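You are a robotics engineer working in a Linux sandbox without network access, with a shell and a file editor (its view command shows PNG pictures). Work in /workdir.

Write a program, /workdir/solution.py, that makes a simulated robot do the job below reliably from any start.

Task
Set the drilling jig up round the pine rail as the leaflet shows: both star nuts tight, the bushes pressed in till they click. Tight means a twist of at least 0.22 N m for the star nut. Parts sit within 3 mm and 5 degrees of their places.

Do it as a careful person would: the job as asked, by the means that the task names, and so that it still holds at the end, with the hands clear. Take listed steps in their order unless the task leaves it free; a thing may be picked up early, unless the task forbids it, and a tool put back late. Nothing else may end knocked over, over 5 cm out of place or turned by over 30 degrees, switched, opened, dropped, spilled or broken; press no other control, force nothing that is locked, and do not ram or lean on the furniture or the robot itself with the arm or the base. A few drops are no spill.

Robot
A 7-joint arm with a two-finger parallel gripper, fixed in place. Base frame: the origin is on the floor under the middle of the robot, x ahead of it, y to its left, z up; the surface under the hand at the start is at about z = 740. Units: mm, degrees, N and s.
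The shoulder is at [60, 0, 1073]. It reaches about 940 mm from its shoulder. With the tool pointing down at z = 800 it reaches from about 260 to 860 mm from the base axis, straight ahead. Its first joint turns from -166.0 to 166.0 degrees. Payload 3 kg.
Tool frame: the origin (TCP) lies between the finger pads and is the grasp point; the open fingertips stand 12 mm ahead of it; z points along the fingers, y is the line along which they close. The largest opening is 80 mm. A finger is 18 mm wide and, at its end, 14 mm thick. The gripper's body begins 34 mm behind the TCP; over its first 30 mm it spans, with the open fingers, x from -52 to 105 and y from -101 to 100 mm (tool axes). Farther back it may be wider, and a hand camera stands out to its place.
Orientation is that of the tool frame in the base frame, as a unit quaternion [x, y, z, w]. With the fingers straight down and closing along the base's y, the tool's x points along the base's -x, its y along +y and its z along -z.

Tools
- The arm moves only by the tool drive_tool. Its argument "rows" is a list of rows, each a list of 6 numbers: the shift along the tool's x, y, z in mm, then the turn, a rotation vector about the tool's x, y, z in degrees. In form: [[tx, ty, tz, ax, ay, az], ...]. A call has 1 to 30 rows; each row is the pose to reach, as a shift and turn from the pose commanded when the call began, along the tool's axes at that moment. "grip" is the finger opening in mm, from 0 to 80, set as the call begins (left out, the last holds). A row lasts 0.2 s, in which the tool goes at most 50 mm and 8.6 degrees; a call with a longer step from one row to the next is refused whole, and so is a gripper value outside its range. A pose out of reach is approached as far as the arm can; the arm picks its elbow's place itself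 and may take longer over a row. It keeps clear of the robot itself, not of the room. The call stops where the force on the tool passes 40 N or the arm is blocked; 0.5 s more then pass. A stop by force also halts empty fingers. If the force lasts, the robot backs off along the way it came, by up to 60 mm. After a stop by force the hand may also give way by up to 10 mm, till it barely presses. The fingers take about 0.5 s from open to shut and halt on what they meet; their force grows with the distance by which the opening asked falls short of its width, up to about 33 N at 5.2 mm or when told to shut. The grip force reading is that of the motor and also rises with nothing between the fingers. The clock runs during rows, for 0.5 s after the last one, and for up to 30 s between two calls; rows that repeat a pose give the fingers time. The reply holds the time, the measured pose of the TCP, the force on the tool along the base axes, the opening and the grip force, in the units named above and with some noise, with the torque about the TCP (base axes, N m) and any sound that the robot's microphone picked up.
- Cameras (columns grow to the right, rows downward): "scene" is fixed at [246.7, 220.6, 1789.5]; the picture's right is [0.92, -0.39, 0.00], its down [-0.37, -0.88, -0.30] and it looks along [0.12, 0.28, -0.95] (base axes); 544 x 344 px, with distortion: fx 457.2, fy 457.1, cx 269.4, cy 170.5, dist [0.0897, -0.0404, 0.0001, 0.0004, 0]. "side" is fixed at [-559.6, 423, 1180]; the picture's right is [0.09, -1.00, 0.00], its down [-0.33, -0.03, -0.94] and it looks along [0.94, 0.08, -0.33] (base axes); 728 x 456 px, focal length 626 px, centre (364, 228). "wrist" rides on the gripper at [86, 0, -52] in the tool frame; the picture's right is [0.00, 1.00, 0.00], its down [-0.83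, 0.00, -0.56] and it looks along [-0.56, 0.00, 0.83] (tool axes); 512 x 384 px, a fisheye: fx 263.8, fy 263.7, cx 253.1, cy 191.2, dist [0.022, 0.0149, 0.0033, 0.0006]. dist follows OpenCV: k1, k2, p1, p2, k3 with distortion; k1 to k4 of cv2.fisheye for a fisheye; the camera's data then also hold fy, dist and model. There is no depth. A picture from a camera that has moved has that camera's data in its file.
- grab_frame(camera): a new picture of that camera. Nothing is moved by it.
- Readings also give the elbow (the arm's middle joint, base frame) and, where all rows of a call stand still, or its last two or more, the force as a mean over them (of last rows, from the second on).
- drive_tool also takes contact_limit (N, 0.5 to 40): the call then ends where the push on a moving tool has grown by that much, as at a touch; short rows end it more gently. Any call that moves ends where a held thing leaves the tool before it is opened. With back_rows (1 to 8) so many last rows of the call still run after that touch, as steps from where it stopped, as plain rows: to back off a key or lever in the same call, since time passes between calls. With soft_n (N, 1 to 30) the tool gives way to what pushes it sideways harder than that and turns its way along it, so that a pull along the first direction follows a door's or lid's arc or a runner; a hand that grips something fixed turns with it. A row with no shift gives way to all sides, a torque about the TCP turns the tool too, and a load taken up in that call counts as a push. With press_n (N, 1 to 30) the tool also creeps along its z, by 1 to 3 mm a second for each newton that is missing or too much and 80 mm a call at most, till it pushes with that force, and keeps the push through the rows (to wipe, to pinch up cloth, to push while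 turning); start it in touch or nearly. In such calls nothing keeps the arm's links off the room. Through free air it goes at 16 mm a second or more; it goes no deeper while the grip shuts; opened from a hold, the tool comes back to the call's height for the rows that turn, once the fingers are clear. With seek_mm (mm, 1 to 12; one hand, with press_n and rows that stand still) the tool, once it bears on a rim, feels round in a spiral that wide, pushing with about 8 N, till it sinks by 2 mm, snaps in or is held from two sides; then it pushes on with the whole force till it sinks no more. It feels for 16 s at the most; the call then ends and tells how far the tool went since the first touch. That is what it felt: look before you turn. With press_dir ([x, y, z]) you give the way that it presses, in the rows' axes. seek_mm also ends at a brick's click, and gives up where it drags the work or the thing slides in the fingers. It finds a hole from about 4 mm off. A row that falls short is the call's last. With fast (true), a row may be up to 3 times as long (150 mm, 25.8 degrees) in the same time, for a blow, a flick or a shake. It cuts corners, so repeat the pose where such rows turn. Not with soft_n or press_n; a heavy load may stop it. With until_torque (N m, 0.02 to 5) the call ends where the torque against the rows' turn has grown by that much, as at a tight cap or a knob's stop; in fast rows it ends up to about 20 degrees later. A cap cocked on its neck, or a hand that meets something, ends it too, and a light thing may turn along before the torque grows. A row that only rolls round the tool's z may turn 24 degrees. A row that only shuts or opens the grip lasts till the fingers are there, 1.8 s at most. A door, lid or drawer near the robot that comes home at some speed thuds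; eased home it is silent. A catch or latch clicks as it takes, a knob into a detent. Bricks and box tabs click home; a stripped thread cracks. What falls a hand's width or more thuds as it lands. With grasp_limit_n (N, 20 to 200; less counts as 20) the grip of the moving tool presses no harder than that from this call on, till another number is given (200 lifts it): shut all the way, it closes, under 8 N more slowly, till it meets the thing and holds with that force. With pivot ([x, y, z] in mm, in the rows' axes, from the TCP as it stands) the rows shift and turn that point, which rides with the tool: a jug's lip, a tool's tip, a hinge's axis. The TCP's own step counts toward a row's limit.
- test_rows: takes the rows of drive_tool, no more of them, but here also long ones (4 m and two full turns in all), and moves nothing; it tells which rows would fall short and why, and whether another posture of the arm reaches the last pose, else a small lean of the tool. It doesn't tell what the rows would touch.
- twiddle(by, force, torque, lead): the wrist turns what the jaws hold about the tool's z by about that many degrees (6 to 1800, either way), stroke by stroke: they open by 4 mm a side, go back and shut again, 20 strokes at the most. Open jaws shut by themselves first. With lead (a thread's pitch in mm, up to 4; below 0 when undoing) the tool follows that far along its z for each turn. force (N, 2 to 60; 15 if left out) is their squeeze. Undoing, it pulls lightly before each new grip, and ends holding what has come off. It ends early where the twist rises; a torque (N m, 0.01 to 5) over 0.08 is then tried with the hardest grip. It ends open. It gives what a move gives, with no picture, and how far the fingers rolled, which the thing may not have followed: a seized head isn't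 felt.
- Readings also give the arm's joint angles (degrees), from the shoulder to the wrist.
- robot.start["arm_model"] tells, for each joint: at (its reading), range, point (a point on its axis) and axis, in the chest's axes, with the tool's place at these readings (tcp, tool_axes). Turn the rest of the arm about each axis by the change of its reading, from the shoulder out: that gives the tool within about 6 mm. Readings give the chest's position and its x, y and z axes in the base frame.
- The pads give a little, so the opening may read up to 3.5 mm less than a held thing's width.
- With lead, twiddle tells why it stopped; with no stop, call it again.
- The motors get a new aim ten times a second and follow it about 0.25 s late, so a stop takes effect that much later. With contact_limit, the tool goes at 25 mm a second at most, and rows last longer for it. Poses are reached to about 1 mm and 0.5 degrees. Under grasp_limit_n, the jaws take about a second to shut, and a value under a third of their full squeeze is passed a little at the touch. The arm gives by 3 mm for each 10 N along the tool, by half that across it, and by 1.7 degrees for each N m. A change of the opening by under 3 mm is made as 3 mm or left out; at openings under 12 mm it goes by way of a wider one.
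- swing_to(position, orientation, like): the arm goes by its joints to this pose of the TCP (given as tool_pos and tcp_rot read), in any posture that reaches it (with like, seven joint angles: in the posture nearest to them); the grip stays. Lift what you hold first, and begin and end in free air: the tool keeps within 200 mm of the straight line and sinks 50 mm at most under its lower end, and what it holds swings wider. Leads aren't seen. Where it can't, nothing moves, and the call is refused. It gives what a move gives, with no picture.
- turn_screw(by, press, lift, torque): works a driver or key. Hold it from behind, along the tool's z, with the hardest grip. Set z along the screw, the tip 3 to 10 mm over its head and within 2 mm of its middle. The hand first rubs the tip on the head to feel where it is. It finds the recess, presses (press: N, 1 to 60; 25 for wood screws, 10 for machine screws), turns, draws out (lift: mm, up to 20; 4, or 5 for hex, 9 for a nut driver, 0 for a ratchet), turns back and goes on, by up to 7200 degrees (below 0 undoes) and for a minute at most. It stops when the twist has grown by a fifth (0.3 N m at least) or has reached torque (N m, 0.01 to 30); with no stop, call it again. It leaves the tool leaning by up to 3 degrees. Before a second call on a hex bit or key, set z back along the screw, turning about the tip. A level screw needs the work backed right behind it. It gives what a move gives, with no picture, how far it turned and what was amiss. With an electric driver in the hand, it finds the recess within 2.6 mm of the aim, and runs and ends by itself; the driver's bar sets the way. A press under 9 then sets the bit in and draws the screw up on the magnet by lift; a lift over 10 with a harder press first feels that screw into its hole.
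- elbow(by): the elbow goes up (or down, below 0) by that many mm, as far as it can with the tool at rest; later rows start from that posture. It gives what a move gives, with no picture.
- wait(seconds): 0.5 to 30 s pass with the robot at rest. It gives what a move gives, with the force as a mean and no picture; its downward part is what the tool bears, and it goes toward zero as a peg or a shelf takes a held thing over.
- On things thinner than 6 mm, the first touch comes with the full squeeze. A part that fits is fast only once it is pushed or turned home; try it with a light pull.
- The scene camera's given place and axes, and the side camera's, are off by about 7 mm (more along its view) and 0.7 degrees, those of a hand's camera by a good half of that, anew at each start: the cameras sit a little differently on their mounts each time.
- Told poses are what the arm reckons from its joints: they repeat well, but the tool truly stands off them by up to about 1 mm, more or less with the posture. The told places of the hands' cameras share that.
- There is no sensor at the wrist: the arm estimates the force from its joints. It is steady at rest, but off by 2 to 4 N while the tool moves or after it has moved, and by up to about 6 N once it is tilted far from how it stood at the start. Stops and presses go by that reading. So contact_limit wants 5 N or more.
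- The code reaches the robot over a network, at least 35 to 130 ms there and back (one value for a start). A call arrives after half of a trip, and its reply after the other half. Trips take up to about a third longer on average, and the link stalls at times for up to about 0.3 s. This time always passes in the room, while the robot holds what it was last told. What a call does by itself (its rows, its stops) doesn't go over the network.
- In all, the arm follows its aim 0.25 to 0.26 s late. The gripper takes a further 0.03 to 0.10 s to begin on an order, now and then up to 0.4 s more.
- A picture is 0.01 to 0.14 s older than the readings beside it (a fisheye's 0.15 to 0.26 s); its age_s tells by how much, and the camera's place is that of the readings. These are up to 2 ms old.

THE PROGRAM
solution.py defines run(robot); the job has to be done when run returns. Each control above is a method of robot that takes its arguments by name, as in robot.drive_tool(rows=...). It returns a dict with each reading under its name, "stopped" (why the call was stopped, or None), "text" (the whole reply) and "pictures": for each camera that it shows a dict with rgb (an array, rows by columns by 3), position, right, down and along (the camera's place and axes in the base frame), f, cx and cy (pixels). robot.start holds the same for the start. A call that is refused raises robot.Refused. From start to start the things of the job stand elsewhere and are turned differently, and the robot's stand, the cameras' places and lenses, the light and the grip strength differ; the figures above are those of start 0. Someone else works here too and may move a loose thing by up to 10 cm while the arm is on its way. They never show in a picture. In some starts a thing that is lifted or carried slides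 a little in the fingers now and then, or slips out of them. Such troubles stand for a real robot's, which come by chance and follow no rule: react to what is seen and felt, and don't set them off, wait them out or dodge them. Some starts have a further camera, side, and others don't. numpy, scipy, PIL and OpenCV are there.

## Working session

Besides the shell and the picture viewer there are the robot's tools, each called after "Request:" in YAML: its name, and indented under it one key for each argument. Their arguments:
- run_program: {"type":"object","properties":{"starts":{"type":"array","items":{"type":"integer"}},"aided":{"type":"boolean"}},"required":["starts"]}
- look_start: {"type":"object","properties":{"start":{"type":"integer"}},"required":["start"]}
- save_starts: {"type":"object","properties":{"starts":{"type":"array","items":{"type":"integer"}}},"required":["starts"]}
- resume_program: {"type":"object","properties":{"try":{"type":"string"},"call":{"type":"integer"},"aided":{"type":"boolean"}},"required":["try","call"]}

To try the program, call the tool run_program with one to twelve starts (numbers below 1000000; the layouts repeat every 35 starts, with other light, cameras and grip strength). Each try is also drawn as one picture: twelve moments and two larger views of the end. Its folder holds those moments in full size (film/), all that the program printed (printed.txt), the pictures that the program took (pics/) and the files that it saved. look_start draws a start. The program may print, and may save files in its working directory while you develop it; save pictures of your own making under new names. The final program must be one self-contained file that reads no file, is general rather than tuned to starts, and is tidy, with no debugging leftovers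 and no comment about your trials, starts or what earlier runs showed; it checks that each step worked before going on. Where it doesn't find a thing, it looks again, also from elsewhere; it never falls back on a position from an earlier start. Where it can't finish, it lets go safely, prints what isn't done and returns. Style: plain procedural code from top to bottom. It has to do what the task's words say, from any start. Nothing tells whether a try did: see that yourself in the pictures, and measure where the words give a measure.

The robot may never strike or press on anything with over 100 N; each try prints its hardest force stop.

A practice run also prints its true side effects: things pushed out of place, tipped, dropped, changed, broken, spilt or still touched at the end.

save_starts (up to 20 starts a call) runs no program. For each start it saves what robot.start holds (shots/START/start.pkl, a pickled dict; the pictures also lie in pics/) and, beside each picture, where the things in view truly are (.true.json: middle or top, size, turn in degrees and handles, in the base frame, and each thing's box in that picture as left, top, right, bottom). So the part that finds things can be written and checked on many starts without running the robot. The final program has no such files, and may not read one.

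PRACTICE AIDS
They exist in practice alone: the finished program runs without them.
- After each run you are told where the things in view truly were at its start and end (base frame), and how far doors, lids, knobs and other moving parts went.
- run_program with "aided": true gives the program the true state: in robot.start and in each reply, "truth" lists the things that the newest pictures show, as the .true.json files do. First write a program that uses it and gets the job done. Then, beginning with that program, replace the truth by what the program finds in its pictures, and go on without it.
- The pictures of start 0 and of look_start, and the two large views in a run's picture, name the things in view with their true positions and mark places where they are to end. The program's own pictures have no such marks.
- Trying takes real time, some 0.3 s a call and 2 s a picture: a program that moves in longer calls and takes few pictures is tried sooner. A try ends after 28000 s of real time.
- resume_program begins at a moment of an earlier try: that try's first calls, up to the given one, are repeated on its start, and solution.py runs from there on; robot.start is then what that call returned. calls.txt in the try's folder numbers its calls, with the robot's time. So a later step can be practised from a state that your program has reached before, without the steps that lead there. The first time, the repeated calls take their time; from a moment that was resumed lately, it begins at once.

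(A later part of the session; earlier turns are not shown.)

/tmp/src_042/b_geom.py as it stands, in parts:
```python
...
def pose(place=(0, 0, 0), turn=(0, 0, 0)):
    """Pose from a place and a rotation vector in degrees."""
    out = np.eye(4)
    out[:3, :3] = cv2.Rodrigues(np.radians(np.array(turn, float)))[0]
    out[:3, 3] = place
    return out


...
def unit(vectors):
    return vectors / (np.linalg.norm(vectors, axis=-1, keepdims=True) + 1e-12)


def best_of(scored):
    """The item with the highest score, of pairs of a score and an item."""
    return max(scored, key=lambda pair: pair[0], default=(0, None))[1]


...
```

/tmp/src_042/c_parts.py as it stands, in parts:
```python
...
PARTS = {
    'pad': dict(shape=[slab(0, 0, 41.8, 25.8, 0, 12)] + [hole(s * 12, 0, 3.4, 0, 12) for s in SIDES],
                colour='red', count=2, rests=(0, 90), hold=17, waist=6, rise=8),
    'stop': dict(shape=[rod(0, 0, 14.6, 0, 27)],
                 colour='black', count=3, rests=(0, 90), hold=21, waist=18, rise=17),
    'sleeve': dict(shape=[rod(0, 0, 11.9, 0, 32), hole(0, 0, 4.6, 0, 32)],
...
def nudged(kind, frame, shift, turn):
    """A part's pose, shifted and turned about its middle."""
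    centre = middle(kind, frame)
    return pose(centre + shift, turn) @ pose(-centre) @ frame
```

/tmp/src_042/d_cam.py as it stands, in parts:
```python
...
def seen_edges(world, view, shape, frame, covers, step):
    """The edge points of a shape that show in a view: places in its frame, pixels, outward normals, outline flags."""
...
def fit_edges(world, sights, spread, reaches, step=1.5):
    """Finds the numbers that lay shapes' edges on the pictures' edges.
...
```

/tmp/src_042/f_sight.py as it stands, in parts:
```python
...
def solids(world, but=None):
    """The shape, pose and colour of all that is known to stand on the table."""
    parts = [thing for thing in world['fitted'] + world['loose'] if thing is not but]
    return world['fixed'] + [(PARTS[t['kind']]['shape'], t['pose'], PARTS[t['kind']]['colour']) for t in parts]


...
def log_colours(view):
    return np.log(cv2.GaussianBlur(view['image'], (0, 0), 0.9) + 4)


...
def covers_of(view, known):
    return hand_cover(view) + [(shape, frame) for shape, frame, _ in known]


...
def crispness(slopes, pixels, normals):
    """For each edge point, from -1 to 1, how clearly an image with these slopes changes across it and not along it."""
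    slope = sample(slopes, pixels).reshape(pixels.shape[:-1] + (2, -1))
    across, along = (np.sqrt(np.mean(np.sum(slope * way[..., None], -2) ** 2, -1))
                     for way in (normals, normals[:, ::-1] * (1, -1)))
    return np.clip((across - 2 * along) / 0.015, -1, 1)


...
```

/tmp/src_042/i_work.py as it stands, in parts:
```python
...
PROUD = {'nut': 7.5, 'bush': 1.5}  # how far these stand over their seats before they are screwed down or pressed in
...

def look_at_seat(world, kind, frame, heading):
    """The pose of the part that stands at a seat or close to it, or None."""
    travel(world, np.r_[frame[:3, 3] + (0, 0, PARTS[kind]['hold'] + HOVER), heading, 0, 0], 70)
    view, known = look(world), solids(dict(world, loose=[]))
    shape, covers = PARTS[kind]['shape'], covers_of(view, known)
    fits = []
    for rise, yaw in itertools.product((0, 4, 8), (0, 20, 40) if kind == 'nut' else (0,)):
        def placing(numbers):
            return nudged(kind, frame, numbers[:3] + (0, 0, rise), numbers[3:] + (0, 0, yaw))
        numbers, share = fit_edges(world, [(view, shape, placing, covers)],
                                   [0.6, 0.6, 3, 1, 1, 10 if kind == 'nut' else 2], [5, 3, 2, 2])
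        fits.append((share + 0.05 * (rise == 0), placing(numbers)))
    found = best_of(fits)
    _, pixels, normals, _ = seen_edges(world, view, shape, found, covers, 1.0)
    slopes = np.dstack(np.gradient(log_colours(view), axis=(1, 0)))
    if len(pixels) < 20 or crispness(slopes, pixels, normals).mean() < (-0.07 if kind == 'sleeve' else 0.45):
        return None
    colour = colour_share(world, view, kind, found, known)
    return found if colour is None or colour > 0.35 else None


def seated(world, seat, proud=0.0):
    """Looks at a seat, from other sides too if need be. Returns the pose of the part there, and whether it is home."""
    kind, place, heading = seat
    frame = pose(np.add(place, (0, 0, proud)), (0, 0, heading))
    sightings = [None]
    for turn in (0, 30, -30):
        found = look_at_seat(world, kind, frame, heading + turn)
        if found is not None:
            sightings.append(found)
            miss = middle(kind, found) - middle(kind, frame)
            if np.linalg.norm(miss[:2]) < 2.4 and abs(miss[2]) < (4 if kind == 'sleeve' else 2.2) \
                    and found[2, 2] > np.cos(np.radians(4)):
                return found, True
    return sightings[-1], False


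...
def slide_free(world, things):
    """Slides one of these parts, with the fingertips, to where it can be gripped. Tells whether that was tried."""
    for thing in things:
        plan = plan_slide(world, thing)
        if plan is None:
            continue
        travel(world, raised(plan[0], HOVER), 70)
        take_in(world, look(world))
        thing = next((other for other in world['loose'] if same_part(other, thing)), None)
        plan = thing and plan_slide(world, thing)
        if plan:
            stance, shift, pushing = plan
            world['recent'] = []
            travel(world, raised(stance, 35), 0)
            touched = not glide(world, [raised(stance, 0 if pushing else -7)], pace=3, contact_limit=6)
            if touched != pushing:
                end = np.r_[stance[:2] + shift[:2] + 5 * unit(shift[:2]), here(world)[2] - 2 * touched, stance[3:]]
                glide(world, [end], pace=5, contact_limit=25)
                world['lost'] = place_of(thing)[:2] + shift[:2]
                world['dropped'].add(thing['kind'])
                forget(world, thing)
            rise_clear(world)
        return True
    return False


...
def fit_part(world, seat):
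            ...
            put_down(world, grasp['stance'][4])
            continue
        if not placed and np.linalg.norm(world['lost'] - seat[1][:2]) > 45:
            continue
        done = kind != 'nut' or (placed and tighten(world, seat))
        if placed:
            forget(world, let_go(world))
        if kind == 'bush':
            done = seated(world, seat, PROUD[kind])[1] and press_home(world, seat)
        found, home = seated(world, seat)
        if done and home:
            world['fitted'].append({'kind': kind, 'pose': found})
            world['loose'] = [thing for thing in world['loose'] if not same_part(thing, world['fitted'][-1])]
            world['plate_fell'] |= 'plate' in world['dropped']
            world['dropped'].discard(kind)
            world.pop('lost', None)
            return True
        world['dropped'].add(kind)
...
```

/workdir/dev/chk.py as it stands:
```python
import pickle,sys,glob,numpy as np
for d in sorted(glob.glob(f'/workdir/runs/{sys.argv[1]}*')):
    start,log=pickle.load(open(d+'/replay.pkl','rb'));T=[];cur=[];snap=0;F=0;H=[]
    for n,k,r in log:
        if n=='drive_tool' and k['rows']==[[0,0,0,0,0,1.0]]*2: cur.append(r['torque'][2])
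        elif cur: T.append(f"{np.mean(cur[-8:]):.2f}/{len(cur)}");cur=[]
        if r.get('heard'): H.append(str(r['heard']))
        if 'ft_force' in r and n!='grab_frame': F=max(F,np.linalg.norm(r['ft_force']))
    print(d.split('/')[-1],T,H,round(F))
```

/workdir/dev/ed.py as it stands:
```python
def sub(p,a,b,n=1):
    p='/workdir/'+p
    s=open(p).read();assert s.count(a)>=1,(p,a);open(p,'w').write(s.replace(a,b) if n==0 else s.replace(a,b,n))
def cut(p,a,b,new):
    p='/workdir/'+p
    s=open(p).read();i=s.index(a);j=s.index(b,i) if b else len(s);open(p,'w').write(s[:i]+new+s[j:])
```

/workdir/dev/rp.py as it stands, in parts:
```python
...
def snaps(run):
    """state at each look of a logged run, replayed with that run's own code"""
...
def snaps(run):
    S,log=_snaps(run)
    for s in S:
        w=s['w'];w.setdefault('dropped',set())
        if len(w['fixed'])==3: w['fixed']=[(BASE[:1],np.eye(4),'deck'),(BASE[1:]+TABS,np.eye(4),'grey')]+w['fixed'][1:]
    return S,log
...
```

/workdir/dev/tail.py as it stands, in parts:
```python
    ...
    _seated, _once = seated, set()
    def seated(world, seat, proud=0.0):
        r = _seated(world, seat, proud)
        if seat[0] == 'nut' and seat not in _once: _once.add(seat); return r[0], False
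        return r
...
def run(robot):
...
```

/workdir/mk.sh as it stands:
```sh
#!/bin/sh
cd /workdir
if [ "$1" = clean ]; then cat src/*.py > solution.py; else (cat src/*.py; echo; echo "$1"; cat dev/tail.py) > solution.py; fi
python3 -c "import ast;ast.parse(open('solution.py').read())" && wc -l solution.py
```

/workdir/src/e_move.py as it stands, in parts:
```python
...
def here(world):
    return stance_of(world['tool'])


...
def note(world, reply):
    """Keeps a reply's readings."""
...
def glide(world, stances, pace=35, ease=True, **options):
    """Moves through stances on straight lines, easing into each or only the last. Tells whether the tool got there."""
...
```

Request:
run_program:
  starts: [2,7,12,16,20,29]

```text
start 2: the program ran to its end; ended at 1903 s after 800 calls; force stops 0; side effects: none; picture: runs/045_start2/film.png
truly, at the start (base frame, mm): rest pad middle [742.0, -29.0, 746.0], turned -178.0 degrees; rest pad middle [363.0, 198.0, 746.0], turned 33.0 degrees; round locating stop middle [756.0, -366.0, 753.0], turned 15.0 degrees; round locating stop middle [359.0, -278.0, 753.0], turned 62.0 degrees; round locating stop middle [676.0, 181.0, 753.0], turned 17.0 degrees; pine rail blank middle [432.0, 338.0, 750.0], turned -169.0 degrees; spacer sleeve middle [756.0, 31.0, 756.0], turned 91.0 degrees; spacer sleeve middle [581.0, 414.0, 756.0], turned -87.0 degrees; drill plate middle [705.0, 5.0, 759.0], turned -90.0 degrees; drill bush middle [675.0, -186.0, 751.0], turned 126.0 degrees; drill bush middle [812.0, -98.0, 751.0], turned -19.0 degrees; star nut middle [683.0, -281.0, 754.0], turned -86.0 degrees; star nut middle [392.0, -48.0, 754.0], turned 133.0 degrees
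truly, at the end (base frame, mm): rest pad middle [582.0, -57.0, 762.0], turned 90.0 degrees; rest pad middle [582.0, 67.0, 762.0], turned -90.0 degrees; round locating stop middle [544.0, 5.0, 769.0], turned 39.0 degrees; round locating stop middle [621.0, -57.0, 769.0], turned 79.0 degrees; round locating stop middle [621.0, 67.0, 769.0], turned -146.0 degrees; pine rail blank middle [582.0, 4.0, 778.0], turned -91.0 degrees; spacer sleeve middle [582.0, -109.0, 772.0], turned -153.0 degrees; spacer sleeve middle [582.0, 118.0, 772.0], turned -163.0 degrees; drill plate middle [582.0, 4.0, 793.0], turned 90.0 degrees; drill bush middle [582.0, -66.0, 801.0], turned -116.0 degrees; drill bush middle [582.0, 74.0, 801.0], turned 89.0 degrees; star nut middle [582.0, -108.0, 812.0], turned -43.0 degrees; star nut middle [582.0, 118.0, 812.0], turned 13.0 degrees; jig leaflet middle [943.0, 12.0, 873.0], turned -90.0 degrees
The pad has slipped out of the fingers.
The pad has slipped out of the fingers.
The stop has slipped out of the fingers.
The stop has slipped out of the fingers.
The stop has slipped out of the fingers.
The sleeve has slipped out of the fingers.
The sleeve has slipped out of the fingers.
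The rail has slipped out of the fingers.
The plate has slipped out of the fingers.
The nut has slipped out of the fingers.
The nut has slipped out of the fingers.
The bush has slipped out of the fingers.
The bush has slipped out of the fingers.
The jig is set up.

start 7: the program ran to its end; ended at 1625 s after 645 calls; force stops 0; side effects: none; picture: runs/045_start7/film.png
truly, at the start (base frame, mm): rest pad middle [272.0, 364.0, 746.0], turned 6.0 degrees; rest pad middle [297.0, 747.0, 746.0], turned -85.0 degrees; round locating stop middle [307.0, 409.0, 753.0], turned 44.0 degrees; round locating stop middle [632.0, 522.0, 753.0], turned 111.0 degrees; round locating stop middle [165.0, 546.0, 753.0], turned 51.0 degrees; pine rail blank middle [62.0, 731.0, 750.0], turned 42.0 degrees; spacer sleeve middle [224.0, 772.0, 756.0], turned 107.0 degrees; spacer sleeve middle [84.0, 549.0, 756.0], turned 158.0 degrees; drill plate middle [460.0, 608.0, 759.0], turned -45.0 degrees; drill bush middle [499.0, 331.0, 751.0], turned 136.0 degrees; drill bush middle [587.0, 450.0, 751.0], turned -104.0 degrees; star nut middle [619.0, 270.0, 754.0], turned 27.0 degrees; star nut middle [531.0, 424.0, 754.0], turned -115.0 degrees
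truly, at the end (base frame, mm): rest pad middle [329.0, 565.0, 762.0], turned 135.0 degrees; rest pad middle [417.0, 477.0, 762.0], turned 135.0 degrees; round locating stop middle [356.0, 592.0, 769.0], turned 122.0 degrees; round locating stop middle [444.0, 504.0, 769.0], turned 56.0 degrees; round locating stop middle [346.0, 494.0, 769.0], turned 107.0 degrees; pine rail blank middle [373.0, 522.0, 778.0], turned 135.0 degrees; spacer sleeve middle [452.0, 441.0, 772.0], turned -40.0 degrees; spacer sleeve middle [302.0, 615.0, 772.0], turned 108.0 degrees; drill plate middle [373.0, 521.0, 793.0], turned -45.0 degrees; drill bush middle [330.0, 516.0, 767.0], turned -152.0 degrees; drill bush middle [587.0, 450.0, 751.0], turned -104.0 degrees; star nut middle [293.0, 601.0, 812.0], turned 60.0 degrees; star nut middle [453.0, 441.0, 812.0], turned 127.0 degrees; jig leaflet middle [639.0, 750.0, 873.0], turned -41.0 degrees
The pad has slipped out of the fingers.
The pad has slipped out of the fingers.
The stop has slipped out of the fingers.
The stop has slipped out of the fingers.
The stop has slipped out of the fingers.
The sleeve has slipped out of the fingers.
The sleeve has slipped out of the fingers.
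The rail has slipped out of the fingers.
The plate has slipped out of the fingers.
The nut has slipped out of the fingers.
The nut has slipped out of the fingers.
The bush has slipped out of the fingers.
Not done: bush, bush.

start 12: the program ran to its end; ended at 3193 s after 1116 calls; force stops 3, the hardest at 41 N; side effects: none; picture: runs/045_start12/film.png
truly, at the start (base frame, mm): rest pad middle [528.0, 670.0, 746.0], turned 80.0 degrees; rest pad middle [432.0, 473.0, 746.0], turned -159.0 degrees; round locating stop middle [823.0, 205.0, 753.0], turned -87.0 degrees; round locating stop middle [705.0, 70.0, 753.0], turned 57.0 degrees; round locating stop middle [408.0, 398.0, 753.0], turned -57.0 degrees; pine rail blank middle [317.0, 306.0, 750.0], turned 104.0 degrees; spacer sleeve middle [696.0, 459.0, 756.0], turned -65.0 degrees; spacer sleeve middle [490.0, 559.0, 756.0], turned -126.0 degrees; drill plate middle [672.0, 396.0, 759.0], turned -45.0 degrees; drill bush middle [590.0, 145.0, 751.0], turned 104.0 degrees; drill bush middle [746.0, 22.0, 751.0], turned -145.0 degrees; star nut middle [514.0, 50.0, 754.0], turned 149.0 degrees; star nut middle [740.0, -48.0, 754.0], turned 30.0 degrees
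truly, at the end (base frame, mm): rest pad middle [629.0, 265.0, 762.0], turned 135.0 degrees; rest pad middle [541.0, 353.0, 762.0], turned 135.0 degrees; round locating stop middle [568.0, 380.0, 769.0], turned -88.0 degrees; round locating stop middle [558.0, 282.0, 769.0], turned 27.0 degrees; round locating stop middle [656.0, 292.0, 769.0], turned -101.0 degrees; pine rail blank middle [585.0, 310.0, 778.0], turned -45.0 degrees; spacer sleeve middle [665.0, 229.0, 772.0], turned 82.0 degrees; spacer sleeve middle [505.0, 389.0, 772.0], turned -171.0 degrees; drill plate middle [585.0, 310.0, 793.0], turned 135.0 degrees; drill bush middle [535.0, 359.0, 801.0], turned 8.0 degrees; drill bush middle [634.0, 260.0, 801.0], turned 104.0 degrees; star nut middle [665.0, 229.0, 812.0], turned -174.0 degrees; star nut middle [505.0, 389.0, 812.0], turned 122.0 degrees; jig leaflet middle [905.0, 483.0, 873.0], turned -42.0 degrees
The pad has slipped out of the fingers.
The pad has slipped out of the fingers.
The stop has slipped out of the fingers.
The stop has slipped out of the fingers.
The stop has slipped out of the fingers.
The sleeve has slipped out of the fingers.
The sleeve has slipped out of the fingers.
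The sleeve has slipped out of the fingers.
The rail has slipped out of the fingers.
The plate has slipped out of the fingers.
The nut has slipped out of the fingers.
The nut has slipped out of the fingers.
The bush has slipped out of the fingers.
The bush did not click.
The plate is taken off again and turned over.
The bush has slipped out of the fingers.
The bush has slipped out of the fingers.
The bush has slipped out of the fingers.
The bush has slipped out of the fingers.
The bush has slipped out of the fingers.
The jig is set up.

start 16: the program ran to its end; ended at 2032 s after 816 calls; force stops 0; side effects: none; picture: runs/045_start16/film.png
truly, at the start (base frame, mm): rest pad middle [300.0, 383.0, 746.0], turned -82.0 degrees; rest pad middle [229.0, 756.0, 746.0], turned -132.0 degrees; round locating stop middle [652.0, 582.0, 753.0], turned 170.0 degrees; round locating stop middle [621.0, 274.0, 753.0], turned 170.0 degrees; round locating stop middle [514.0, 706.0, 753.0], turned 76.0 degrees; pine rail blank middle [175.0, 624.0, 750.0], turned 53.0 degrees; spacer sleeve middle [330.0, 634.0, 756.0], turned -139.0 degrees; spacer sleeve middle [331.0, 433.0, 756.0], turned 41.0 degrees; drill plate middle [566.0, 573.0, 759.0], turned -45.0 degrees; drill bush middle [365.0, 320.0, 751.0], turned 58.0 degrees; drill bush middle [666.0, 433.0, 751.0], turned -48.0 degrees; star nut middle [470.0, 213.0, 754.0], turned -125.0 degrees; star nut middle [794.0, 369.0, 754.0], turned -107.0 degrees
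truly, at the end (base frame, mm): rest pad middle [522.0, 442.0, 762.0], turned -45.0 degrees; rest pad middle [435.0, 530.0, 762.0], turned 135.0 degrees; round locating stop middle [452.0, 459.0, 769.0], turned -36.0 degrees; round locating stop middle [462.0, 557.0, 769.0], turned 54.0 degrees; round locating stop middle [549.0, 469.0, 769.0], turned 34.0 degrees; pine rail blank middle [479.0, 486.0, 778.0], turned -45.0 degrees; spacer sleeve middle [399.0, 566.0, 772.0], turned 144.0 degrees; spacer sleeve middle [559.0, 406.0, 772.0], turned 77.0 degrees; drill plate middle [478.0, 486.0, 793.0], turned -45.0 degrees; drill bush middle [429.0, 535.0, 801.0], turned 118.0 degrees; drill bush middle [528.0, 436.0, 801.0], turned 100.0 degrees; star nut middle [399.0, 566.0, 812.0], turned -171.0 degrees; star nut middle [559.0, 406.0, 812.0], turned -54.0 degrees; jig leaflet middle [759.0, 707.0, 873.0], turned -44.0 degrees
The pad has slipped out of the fingers.
The pad has slipped out of the fingers.
The stop has slipped out of the fingers.
The stop has slipped out of the fingers.
The stop has slipped out of the fingers.
The sleeve has slipped out of the fingers.
The sleeve has slipped out of the fingers.
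The rail has slipped out of the fingers.
The plate has slipped out of the fingers.
The nut has slipped out of the fingers.
The nut has slipped out of the fingers.
The bush has slipped out of the fingers.
The bush has slipped out of the fingers.
The jig is set up.

start 20: the program ran to its end; ended at 1919 s after 788 calls; force stops 0; side effects: none; picture: runs/045_start20/film.png
truly, at the start (base frame, mm): rest pad middle [742.0, 505.0, 746.0], turned -8.0 degrees; rest pad middle [745.0, 401.0, 746.0], turned 103.0 degrees; round locating stop middle [670.0, -48.0, 753.0], turned -33.0 degrees; round locating stop middle [387.0, -86.0, 753.0], turned 179.0 degrees; round locating stop middle [691.0, 349.0, 753.0], turned -13.0 degrees; pine rail blank middle [597.0, 456.0, 750.0], turned 27.0 degrees; spacer sleeve middle [431.0, 410.0, 756.0], turned 19.0 degrees; spacer sleeve middle [446.0, 182.0, 756.0], turned -152.0 degrees; drill plate middle [705.0, 155.0, 759.0], turned -90.0 degrees; drill bush middle [649.0, -197.0, 751.0], turned 98.0 degrees; drill bush middle [555.0, -231.0, 751.0], turned 93.0 degrees; star nut middle [465.0, 81.0, 754.0], turned 77.0 degrees; star nut middle [850.0, -73.0, 754.0], turned -38.0 degrees
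truly, at the end (base frame, mm): rest pad middle [582.0, 92.0, 762.0], turned 90.0 degrees; rest pad middle [582.0, 217.0, 762.0], turned -90.0 degrees; round locating stop middle [621.0, 217.0, 769.0], turned 84.0 degrees; round locating stop middle [621.0, 93.0, 769.0], turned 168.0 degrees; round locating stop middle [544.0, 155.0, 769.0], turned 109.0 degrees; pine rail blank middle [582.0, 155.0, 778.0], turned 90.0 degrees; spacer sleeve middle [582.0, 41.0, 772.0], turned -60.0 degrees; spacer sleeve middle [582.0, 267.0, 772.0], turned 164.0 degrees; drill plate middle [582.0, 155.0, 793.0], turned -90.0 degrees; drill bush middle [582.0, 85.0, 801.0], turned 66.0 degrees; drill bush middle [582.0, 225.0, 801.0], turned -103.0 degrees; star nut middle [582.0, 268.0, 812.0], turned 142.0 degrees; star nut middle [582.0, 42.0, 812.0], turned -99.0 degrees; jig leaflet middle [917.0, 189.0, 873.0], turned -95.0 degrees
The pad has slipped out of the fingers.
The pad has slipped out of the fingers.
The stop has slipped out of the fingers.
The stop has slipped out of the fingers.
The stop has slipped out of the fingers.
The sleeve has slipped out of the fingers.
The sleeve has slipped out of the fingers.
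The rail has slipped out of the fingers.
The plate has slipped out of the fingers.
The nut has slipped out of the fingers.
The nut has slipped out of the fingers.
The bush has slipped out of the fingers.
The bush has slipped out of the fingers.
The jig is set up.

start 29: the program ran to its end; ended at 3158 s after 1033 calls; force stops 2, the hardest at 43 N; side effects: none; picture: runs/045_start29/film.png
truly, at the start (base frame, mm): rest pad middle [349.0, 692.0, 746.0], turned 79.0 degrees; rest pad middle [399.0, 745.0, 746.0], turned -141.0 degrees; round locating stop middle [730.0, 184.0, 753.0], turned 116.0 degrees; round locating stop middle [857.0, 351.0, 753.0], turned 178.0 degrees; round locating stop middle [324.0, 795.0, 753.0], turned 10.0 degrees; pine rail blank middle [220.0, 496.0, 750.0], turned 92.0 degrees; spacer sleeve middle [360.0, 404.0, 756.0], turned 128.0 degrees; spacer sleeve middle [438.0, 694.0, 756.0], turned -35.0 degrees; drill plate middle [601.0, 538.0, 759.0], turned -45.0 degrees; drill bush middle [430.0, 402.0, 751.0], turned 12.0 degrees; drill bush middle [465.0, 344.0, 751.0], turned 167.0 degrees; star nut middle [422.0, 283.0, 754.0], turned -145.0 degrees; star nut middle [761.0, 366.0, 754.0], turned 28.0 degrees
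truly, at the end (base frame, mm): rest pad middle [470.0, 494.0, 762.0], turned -45.0 degrees; rest pad middle [558.0, 406.0, 762.0], turned -45.0 degrees; round locating stop middle [497.0, 522.0, 769.0], turned 56.0 degrees; round locating stop middle [487.0, 423.0, 769.0], turned -178.0 degrees; round locating stop middle [585.0, 434.0, 769.0], turned -56.0 degrees; pine rail blank middle [514.0, 450.0, 778.0], turned 135.0 degrees; spacer sleeve middle [594.0, 371.0, 772.0], turned 124.0 degrees; spacer sleeve middle [434.0, 531.0, 772.0], turned -125.0 degrees; drill plate middle [514.0, 451.0, 793.0], turned 135.0 degrees; drill bush middle [464.0, 501.0, 801.0], turned 106.0 degrees; drill bush middle [563.0, 401.0, 801.0], turned -100.0 degrees; star nut middle [594.0, 371.0, 812.0], turned -120.0 degrees; star nut middle [434.0, 530.0, 812.0], turned 64.0 degrees; jig leaflet middle [741.0, 682.0, 873.0], turned -44.0 degrees
The pad has slipped out of the fingers.
The pad has slipped out of the fingers.
The stop has slipped out of the fingers.
The stop has slipped out of the fingers.
The stop has slipped out of the fingers.
The sleeve has slipped out of the fingers.
The sleeve has slipped out of the fingers.
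The rail has slipped out of the fingers.
The plate has slipped out of the fingers.
The nut has slipped out of the fingers.
The nut has slipped out of the fingers.
The bush has slipped out of the fingers.
The bush did not click.
The plate is taken off again and turned over.
The bush has slipped out of the fingers.
The jig is set up.
```

```bash
cd /workdir; awk '/inject sleeve/&&!n{n=NR} {a[NR]=$0} END{for(i=n;i<=NR&&i<n+34;i++)print a[i]}' runs/045_start7/trace.txt | grep -v "measure_hold: True" | cut -c1-170; echo ...; awk '/inject/{n=NR} {a[NR]=$0} END{for(i=n;i<=NR&&i<n+14;i++)print a[i]}' runs/045_start7/trace.txt | cut -c1-150; python3 dev/chk.py 045
```

```text
[255] inject sleeve at [-116.0, 6.0, 107.0, -270.0, -1.0, 0.0]
[259 515s] seated: sleeve True [-0.9, -0.0, 3.3] tilt 0.2
[266 526s] pick_up: sleeve[-284.1, 71.7, 16.0] up1.00 yaw0 s0.99 -> [-284.1, 71.4, 27.0, 165.0, 0.0, 0.0] direct=True m7 cost 1
[269] inject sleeve at [94.0, -8.0, 107.0, -270.0, -1.0, -0.0]
[277 548s] seated: sleeve False NONE
[283 565s] search: sleeve[93.0, -7.2, 32.0] up1.00 yaw0 s1.04
[290 586s] pick_up: sleeve[93.0, -7.2, 32.0] up1.00 yaw0 s1.04 -> [92.8, -7.1, 43.0, 165.0, 0.0, 0.0] direct=True m7 cost 2
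[294 598s] insert: True off [-0.5, 0.8, 0.4, 360.0, 0.0, -0.2]
[298 603s] seated: sleeve True [0.2, 0.3, -0.3] tilt 0.3
[305 615s] pick_up: rail[-370.1, -73.0, 10.0] up1.00 yaw87 s1.04 -> [-369.2, -104.3, 17.0, 86.6, 0.0, 0.0] direct=True m7 cost 13
[307] inject rail at [9.0, -33.0, 96.0, -180.0, -0.0, -0.0]
[315 634s] seated: rail False NONE
[321 650s] search: rail[-56.7, -1.4, 38.0] up1.00 yaw-153 s1.01
[329 669s] pick_up: rail[-56.7, -1.4, 38.0] up1.00 yaw-153 s1.01 -> [-3.4, 25.8, 45.0, -152.7, 0.0, 0.0] direct=False m7 cost 122
[334 683s] put_down: [319.8, 120.2, 76.8, 76.2, 0.2, -0.1]
[341 693s] pick_up: rail[334.4, 179.9, 10.8] up1.00 yaw76 s0.70 -> [326.8, 148.8, 17.8, 76.0, 0.0, -0.1] direct=True m7 cost 11
[346 707s] hook_in: [-0.0, -0.1, 9.1, -0.1, 0.1, 0.0] F[0.7, -1.1, -1.7] None
[347 709s] insert: True off [-0.8, 0.9, -0.3, -0.2, -0.1, -0.2]
[351 713s] seated: rail True [0.6, 0.3, 0.6] tilt 0.3
[358 723s] pick_up: plate[-0.2, 123.5, 19.0] up1.00 yaw180 s1.00 -> [-0.3, 123.1, 27.5, -180.1, 0.0, 0.0] direct=True m7 cost 2
[360] inject plate at [10.0, 30.0, 83.0, -180.0, 0.0, 0.0]
[368 738s] seated: plate False NONE
[374 753s] search: plate[10.7, 33.6, 51.7] up0.99 yaw180 s0.99
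[381 772s] pick_up: plate[10.7, 33.6, 51.7] up0.99 yaw180 s0.99 -> [10.7, 35.0, 60.1, -180.1, 0.0, 9.3] direct=True m7 cost 20
...
[579] inject bush at [-76.0, -36.0, 90.0, -180.0, -1.0, -0.0]
[588 1432s] seated: bush False NONE
[594 1439s] seated: bush False NONE
[600 1453s] search: bush[201.8, 102.7, 11.5] up1.00 yaw0 s1.01; bush[-25.5, -40.1, 27.5] up-1.00 yaw-0 s0.91
[600 1453s] make_room: False
[606 1478s] slide_free: True [-85.0, -46.1, 110.0, -197.2, 10.0, 0.0]
[612 1492s] search: bush[201.8, 102.7, 11.5] up1.00 yaw0 s1.01; bush[-26.1, -39.4, 27.5] up-1.00 yaw0 s0.92
[612 1492s] make_room: False
[618 1518s] slide_free: True [-85.3, -45.8, 109.9, -197.2, 10.2, 0.3]
[624 1532s] search: bush[201.8, 102.7, 11.5] up1.00 yaw0 s1.01; bush[-25.8, -39.3, 27.5] up-1.00 yaw-0 s0.90
[624 1532s] make_room: False
[630 1558s] slide_free: True [-84.2, -45.9, 109.4, -197.1, 9.8, 0.2]
[636 1572s] search: bush[201.8, 102.7, 11.5] up1.00 yaw0 s1.01; bush[-25.8, -34.2, 27.5] up-1.00 yaw-0 s0.91
[636 1572s] make_room: False
045_start12 ['0.61/12', '0.55/12', '0.63/12', '0.56/12'] ['snap', 'snap'] 38
045_start16 ['0.52/12', '0.54/12'] ['snap', 'snap'] 28
045_start2 ['0.46/23', '0.41/18'] ['snap', 'snap'] 27
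045_start20 ['0.55/12', '0.60/12'] ['snap', 'snap'] 27
045_start29 ['0.59/12', '0.40/13', '0.46/15', '0.41/20'] ['snap', 'snap'] 38
045_start7 ['0.50/12', '0.42/17'] [] 6
```

```bash
cd /workdir; sed -n '/^def crispness/,/^def /p;/^def colour_share/,/^def /p;/^def log_colours/,/^def /p' src/f_sight.py | grep -v "^$"; grep -n "^def " src/f_sight.py
```

```text
def log_colours(view):
    return np.log(cv2.GaussianBlur(view['image'], (0, 0), 0.9) + 4)
def clear_pixels(world, view):
def crispness(slopes, pixels, normals):
    """For each edge point, from -1 to 1, how clearly an image with these slopes changes across it and not along it."""
    slope = sample(slopes, pixels).reshape(pixels.shape[:-1] + (2, -1))
    across, along = (np.sqrt(np.mean(np.sum(slope * way[..., None], -2) ** 2, -1))
                     for way in (normals, normals[:, ::-1] * (1, -1)))
    return np.clip((across - 2 * along) / 0.015, -1, 1)
def sleeve_on_deck(world, view, known, heights):
def colour_share(world, view, kind, frame, known, colour=None):
    """How much of a part at this pose shows the part's colour, or None where little of it is in sight."""
    camera = camera_of(world, view)
    if part_in_sight(world, view, kind, frame, known) < 0.5:
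        return None
    pixels, points, sight = patch_of(world, view, box_round(world, view, kind, frame, 1), known)
    depth = entry(PARTS[kind]['shape'], frame, camera[:3, 3], points)
    if np.sum(depth < sight) < max(20, 0.5 * np.sum(depth < np.inf)):
        return None
    return colour_masks(world, view)[colour or PARTS[kind]['colour']][pixels][depth < sight].mean()
def forget(world, thing):
9:def disc(reach):
13:def read_map(chart, points, cell=1):
19:def clearances(heights, points):
24:def solids(world, but=None):
30:def relief(known):
47:def log_colours(view):
51:def clear_pixels(world, view):
61:def colour_masks(world, view):
81:def from_above(world, view, image, height=0.0):
89:def best_rectangle(evidence, length, width, yaws):
104:def covers_of(view, known):
108:def box_round(world, view, kind, frame, margin):
114:def patch_of(world, view, box, known, alike=()):
132:def blends(colour):
137:def on_level(eye, points, height):
142:def blobs(world, view, mask, alike):
159:def overlap(kind, frame, eye, points, sight, blob):
165:def guesses(kind, eye, points, sight, blob, heights):
194:def tumbled_guesses(kind, eye, points, sight, blob):
219:def part_in_sight(world, view, kind, frame, known, alike=()):
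231:def refine(world, views, kind, frame, known, free):
243:def explain(world, view, mask, kinds, known, heights, alike):
278:def crispness(slopes, pixels, normals):
286:def sleeve_on_deck(world, view, known, heights):
312:def missing(world, kind):
316:def place_of(thing):
320:def by_jig(thing, margin):
325:def same_part(one, other):
331:def spot(world, view):
350:def merit(thing):
355:def colour_share(world, view, kind, frame, known, colour=None):
367:def forget(world, thing):
371:def candidates(world, kind):
375:def take_in(world, view):
```

```bash
cd /workdir; sed -n '/^def sleeve_on_deck/,/^def missing/p' src/f_sight.py; cat > dev/q63.py <<'EOF'
exec(open('/workdir/dev/rp.py').read())
from multiprocessing import Pool
def one(run):
    S,log=snaps(run);out=[]
    for s in S:
        if s['fn'][0]=='look_at_seat' and s['seat'][0]=='sleeve':
            w=s['w'];view=s['view'];kind='sleeve';frame=pose(s['seat'][1],(0,0,90));known=solids(dict(w,loose=[]))
            shape,covers=PARTS[kind]['shape'],covers_of(view,known);fits=[]
            for rise in (0,4,8):
                pl=lambda n: nudged(kind,frame,n[:3]+(0,0,rise),n[3:])
                n,share=fit_edges(w,[(view,shape,pl,covers)],[.6,.6,3,1,1,2],[5,3,2,2]);fits.append((share+.05*(rise==0),(share,pl(n))))
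            share,found=best_of(fits)
            _,px,nm,_=seen_edges(w,view,shape,found,covers,1.0);sl=np.dstack(np.gradient(log_colours(view),axis=(1,0)))
            out.append((round(float(crispness(sl,px,nm).mean()),2),round(share,2),round(float(found[2,3]-16),1),run[-12:],s['i']))
    return out
runs=sorted(glob.glob('/workdir/runs/04[345]_*'))
with Pool(6) as p: R=sum(p.map(one,runs),[])
R.sort()
for r in R[:44]: print(*r,end=' | ')
print(len(R))
EOF
nproc; timeout 570 python3 dev/q63.py; grep -H "seated: sleeve False" runs/04[345]*/trace.txt | cut -c6-50 | tr '\n' ' '
```

```text
def sleeve_on_deck(world, view, known, heights):
    """The likeliest sleeve on the deck, which is as grey as it is, going by the edges that nothing else explains."""
    camera, covers = camera_of(world, view), covers_of(view, known)
    slopes = np.dstack(np.gradient(log_colours(view).mean(2))[::-1]) * colour_masks(world, view)['grey'][..., None]
    for shape, frame, _ in known:
        for pixel in seen_edges(world, view, shape, frame, covers, 1.0)[1]:
            cv2.circle(slopes, tuple(int(value) for value in pixel + 0.5), 3, (0, 0), cv2.FILLED)
    shifts = np.array(list(itertools.product(np.arange(-12, 13, 1.5), np.arange(-12, 13, 1.5), [0])))
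    options = []
    for x, y, turn in itertools.product(range(-138, 139, 25), range(-50, 51, 25), range(-15, 180, 15)):
        frame = resting('sleeve', 90 * (turn >= 0), max(turn, 0), (x, y, DECK))
        points, _, normals, _ = seen_edges(world, view, PARTS['sleeve']['shape'], frame, hand_cover(view), 3)
        if len(points) > 25 and np.linalg.norm(frame[:3, 3] - camera[:3, 3]) < 300:
            placed = carry(frame, points) + shifts[:, None]
            pixels = project(world['lens'], carry(inverse(camera), placed))
            scores = crispness(slopes, pixels, normals) - (clearances(heights, placed) < -2)
            options.append((scores.mean(1).max(), pose(shifts[scores.mean(1).argmax()]) @ frame))
    things = []
    for score, frame in sorted(options, key=lambda option: -option[0])[:3]:
        frame, share = refine(world, world['recent'], 'sleeve', frame, known, False)
        things.append({'kind': 'sleeve', 'pose': frame, 'score': min(share, 1.4 * score),
                       'distance': np.linalg.norm(middle('sleeve', frame) - camera[:3, 3]),
                       'shown': part_in_sight(world, view, 'sleeve', frame, known)})
    return best_of([(thing['score'], thing) for thing in things if thing['score'] > 0.76])


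def missing(world, kind):
2
044_start19/trace.txt:[202 399s] seated: slee 045_start12/trace.txt:[247 499s] seated: slee 045_start12/trace.txt:[299 614s] seated: slee 045_start16/trace.txt:[302 623s] seated: slee 045_start16/trace.txt:[376 809s] seated: slee 045_start20/trace.txt:[295 625s] seated: slee 045_start20/trace.txt:[333 708s] seated: slee 045_start7/trace.txt:[277 548s] seated: sleev 
```

```bash
cd /workdir; pkill -f q63; ls runs/04[2345]*/snaps.pkl | wc -l; sed -i "s#^runs=.*#runs=sorted(set([os.path.dirname(p) for p in glob.glob('/workdir/runs/04[2345]_*/snaps.pkl')]+['/workdir/runs/045_start7']))#; s/Pool(6)/Pool(2)/" dev/q63.py; OMP_NUM_THREADS=1 OPENBLAS_NUM_THREADS=1 timeout 570 python3 dev/q63.py
```

```text
16
-0.39 0.51 5.7 s/045_start7 273 | -0.36 0.48 0.6 s/045_start7 277 | -0.14 0.74 -0.1 s/045_start7 275 | 0.0 0.79 3.3 s/045_start7 259 | 0.26 0.82 -0.3 /043_start45 183 | 0.29 0.87 0.8 043_start137 174 | 0.33 1.01 -0.2 043_start133 147 | 0.37 0.85 -0.8 043_start142 154 | 0.37 0.88 -0.3 043_start139 148 | 0.42 0.92 -0.4 043_start142 170 | 0.43 0.83 -0.7 043_start138 137 | 0.46 0.95 -0.2 042_start133 160 | 0.46 1.0 0.1 /044_start30 215 | 0.47 0.78 0.0 043_start139 132 | 0.47 0.91 0.8 043_start140 147 | 0.47 0.93 -0.6 043_start137 157 | 0.49 0.94 -0.6 /044_start30 231 | 0.51 0.92 0.5 043_start140 129 | 0.52 0.88 1.3 043_start136 177 | 0.52 0.96 0.3 043_start105 196 | 0.54 0.95 -0.5 /043_start45 156 | 0.55 0.98 -0.4 043_start133 132 | 0.55 1.01 -0.3 s/045_start7 298 | 0.58 0.86 -0.5 043_start136 144 | 0.58 0.91 -0.4 043_start138 122 | 0.59 1.0 0.6 043_start141 164 | 0.61 0.94 -0.0 042_start133 145 | 0.62 1.02 -0.4 /043_start61 143 | 0.66 0.99 0.9 043_start141 191 | 0.67 0.98 0.3 /043_start61 128 | 0.69 1.03 -0.2 043_start105 180 | 0.72 1.03 0.1 s/044_start9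 213 | 0.76 0.99 1.0 043_start143 135 | 0.78 1.02 0.7 s/044_start9 197 | 0.86 1.04 0.7 043_start143 119 | 35
```

```bash
cd /workdir; cat > dev/q64.py <<'EOF'
exec(open('/workdir/dev/rp.py').read())
S,log=snaps('/workdir/runs/'+sys.argv[1]);w=S[-1]['w']
for i in range(int(sys.argv[2]),int(sys.argv[3])):
    n,k,r=log[i]
    if n=='drive_tool':
        note(w,r);print(i+1,len(k['rows']),{a:b for a,b in k.items() if a!='rows'},here(w).round(1).tolist(),r['ft_force'],r['gripper_width'],(r['stopped'] or '')[:60])
EOF
python3 dev/q64.py 045_start7 601 607; python3 dev/q64.py 045_start7 626 631;  grep -H "slide_free: True" runs/04[345]*/trace.txt | cut -c6-100
```

```text
603 3 {'grip': 0} [-35.3, -44.8, 88.4, -197.2, 9.9, -0.0] [-0.5, -1.3, 0.2] 0.0 
604 17 {'contact_limit': 6} [-35.1, -44.8, 51.8, -197.2, 9.8, -0.1] [1.4, -2.0, 2.4] 0.0 stopped in row 15: the force on the tool changed by as much 
605 13 {'contact_limit': 25} [-85.4, -46.0, 49.7, -197.2, 10.0, 0.0] [1.4, -1.1, 0.0] 0.0 
606 7 {} [-85.0, -46.1, 110.0, -197.2, 10.0, 0.0] [2.1, -1.6, -0.7] 0.0 
607 16 {'grip': 80} [-69.1, -48.6, 149.8, 89.9, -15.1, 0.4] [0.9, -1.7, 1.8] 80.0 
627 3 {'grip': 0} [-35.0, -44.6, 88.1, -197.4, 10.2, -0.2] [0.8, -0.3, 0.3] 0.0 
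628 17 {'contact_limit': 6} [-35.1, -44.5, 51.8, -197.1, 9.8, -0.2] [1.4, -1.3, -0.3] 0.0 stopped in row 16: the force on the tool changed by as much 
629 13 {'contact_limit': 25} [-84.8, -45.3, 49.5, -197.1, 9.8, 0.2] [1.6, -0.8, -0.7] 0.0 
630 7 {} [-84.2, -45.9, 109.4, -197.1, 9.8, 0.2] [1.1, -0.4, -0.2] 0.0 
631 16 {'grip': 80} [-69.3, -48.2, 150.0, 89.9, -15.0, 0.3] [0.1, -0.7, -1.3] 80.0 
044_start1/trace.txt:[460 1152s] slide_free: True [30.8, 169.7, 93.9, -256.9, 19.9, -0.2]
044_start9/trace.txt:[255 535s] slide_free: True [36.3, 80.4, 79.2, -89.9, 0.1, -0.1]
045_start12/trace.txt:[387 810s] slide_free: True [-3.0, 81.3, 81.0, -90.4, 0.1, -0.4]
045_start16/trace.txt:[711 1776s] slide_free: True [84.1, -48.2, 109.7, -90.2, 0.2, -0.2]
045_start16/trace.txt:[723 1817s] slide_free: True [43.2, -96.3, 113.2, 90.0, 0.1, -0.0]
045_start16/trace.txt:[736 1860s] slide_free: True [82.7, -53.7, 109.6, -90.0, 0.2, 0.3]
045_start16/trace.txt:[748 1901s] slide_free: True [39.8, -103.1, 113.3, -269.2, 0.0, 0.0]
045_start16/trace.txt:[760 1938s] slide_free: True [41.4, -106.7, 113.4, -268.9, -0.2, -0.2]
045_start2/trace.txt:[669 1622s] slide_free: True [-44.6, -83.9, 75.8, -264.2, -0.2, -0.2]
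045_start2/trace.txt:[742 1796s] slide_free: True [43.0, -93.1, 113.1, 84.9, 0.0, 0.0]
045_start20/trace.txt:[572 1348s] slide_free: True [174.6, 23.9, 87.1, -181.3, 0.2, -0.2]
045_start20/trace.txt:[584 1383s] slide_free: True [176.7, 48.8, 86.6, -181.5, -0.0, 0.2]
045_start29/trace.txt:[430 928s] slide_free: True [28.4, 84.2, 87.0, -89.8, 14.7, 0.0]
045_start29/trace.txt:[445 1017s] slide_free: True [-141.1, 84.2, 93.8, 89.1, -0.1, 0.0]
045_start29/trace.txt:[461 1064s] slide_free: True [28.5, 80.1, 88.4, -87.6, 15.0, -0.1]
045_start29/trace.txt:[475 1149s] slide_free: True [-139.2, 84.6, 95.0, 89.0, -0.1, -0.1]
045_start29/trace.txt:[485 1178s] slide_free: True [173.4, 87.5, 90.0, -87.4, 15.0, -0.2]
045_start7/trace.txt:[606 1478s] slide_free: True [-85.0, -46.1, 110.0, -197.2, 10.0, 0.0]
045_start7/trace.txt:[618 1518s] slide_free: True [-85.3, -45.8, 109.9, -197.2, 10.2, 0.3]
045_start7/trace.txt:[630 1558s] slide_free: True [-84.2, -45.9, 109.4, -197.1, 9.8, 0.2]
045_start7/trace.txt:[644 1615s] slide_free: True [-40.7, -45.3, 113.2, -196.6, 9.6, 0.0]
```

```bash
cd /workdir; cat > /tmp/e6.py <<'EOF'
exec(open('dev/ed.py').read())
p='src/i_work.py'
sub(p,"""                end = np.r_[stance[:2] + shift[:2] + 5 * unit(shift[:2]), here(world)[2] - 2 * touched, stance[3:]]
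                glide(world, [end], pace=5, contact_limit=25)
""","""                down = np.r_[stance[:2], here(world)[2] - 2 * touched, stance[3:]]
                glide(world, [down, down, down + np.r_[shift + 5 * unit(shift), 0, 0, 0]], pace=5, contact_limit=25)
""")
sub(p,'''def look_at_seat(world, kind, frame, heading):
    """The pose of the part that stands at a seat or close to it, or None."""''','''def look_at_seat(world, kind, frame, heading, least):
    """The pose of the part that stands at a seat or close to it, with edges at least so crisp, or None."""''')
sub(p,"crispness(slopes, pixels, normals).mean() < (-0.07 if kind == 'sleeve' else 0.45):","crispness(slopes, pixels, normals).mean() < least:")
sub(p,"def seated(world, seat, proud=0.0):","def seated(world, seat, felt, proud=0.0):")
sub(p,"""    sightings = [None]
    for turn in (0, 30, -30):
        found = look_at_seat(world, kind, frame, heading + turn)
""","""    least = 0.45 if kind != 'sleeve' else -0.07 if felt else 0.2  # a sleeve shows faintly on the deck
    sightings = [None]
    for turn in (0, 30, -30):
        found = look_at_seat(world, kind, frame, heading + turn, least)
""")
sub(p,"seated(world, seat, PROUD[kind])[1]","seated(world, seat, placed, PROUD[kind])[1]")
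sub(p,"found, home = seated(world, seat)","found, home = seated(world, seat, placed)")
sub('dev/tail.py',"""    def seated(world, seat, proud=0.0):
        r = _seated(world, seat, proud)""","""    def seated(world, seat, felt, proud=0.0):
        r = _seated(world, seat, felt, proud)""")
EOF
python3 /tmp/e6.py; awk 'length>120' src/*.py; grep -n "slide_free\|inject\|search" runs/045_start16/trace.txt | tail -16 | cut -c1-150; ./mk.sh "_INJECT=5;_LOW=1;_TIMES=2;_GROUPS=[('sleeve','bush')]"
```

```text
141:[584] inject nut at [185.0, -22.0, 71.0, -270.0, -1.0, 0.0]
142:[592 1398s] search: nut[186.2, -22.5, 14.0] up1.00 yaw30 s0.96
151:[640] inject bush at [-43.0, -40.0, 79.0, -180.0, -1.0, 0.0]
152:[644 1641s] search: bush[97.9, -164.3, 11.8] up0.00 yaw-63 s0.95; bush[36.8, -198.3, 11.5] up1.00 yaw0 s0.99
166:[696] inject bush at [56.0, -54.0, 82.0, -0.0, -1.0, -0.0]
167:[704 1746s] search: bush[34.7, -47.7, 27.8] up0.00 yaw-109 s0.88
169:[711 1776s] slide_free: True [84.1, -48.2, 109.7, -90.2, 0.2, -0.2]
170:[717 1793s] search: bush[43.2, -45.4, 27.2] up0.47 yaw-118 s0.89
172:[723 1817s] slide_free: True [43.2, -96.3, 113.2, 90.0, 0.1, -0.0]
173:[729 1829s] search: bush[32.9, -52.9, 27.8] up0.00 yaw-88 s0.91
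175:[736 1860s] slide_free: True [82.7, -53.7, 109.6, -90.0, 0.2, 0.3]
176:[742 1876s] search: bush[39.7, -53.1, 27.6] up0.50 yaw-90 s0.90
178:[748 1901s] slide_free: True [39.8, -103.1, 113.3, -269.2, 0.0, 0.0]
179:[754 1913s] search: bush[39.8, -56.5, 26.7] up0.50 yaw-83 s0.94
181:[760 1938s] slide_free: True [41.4, -106.7, 113.4, -268.9, -0.2, -0.2]
182:[762 1940s] search: bush[129.0, -268.3, 11.8] up0.00 yaw-61 s0.89
2024 solution.py
```

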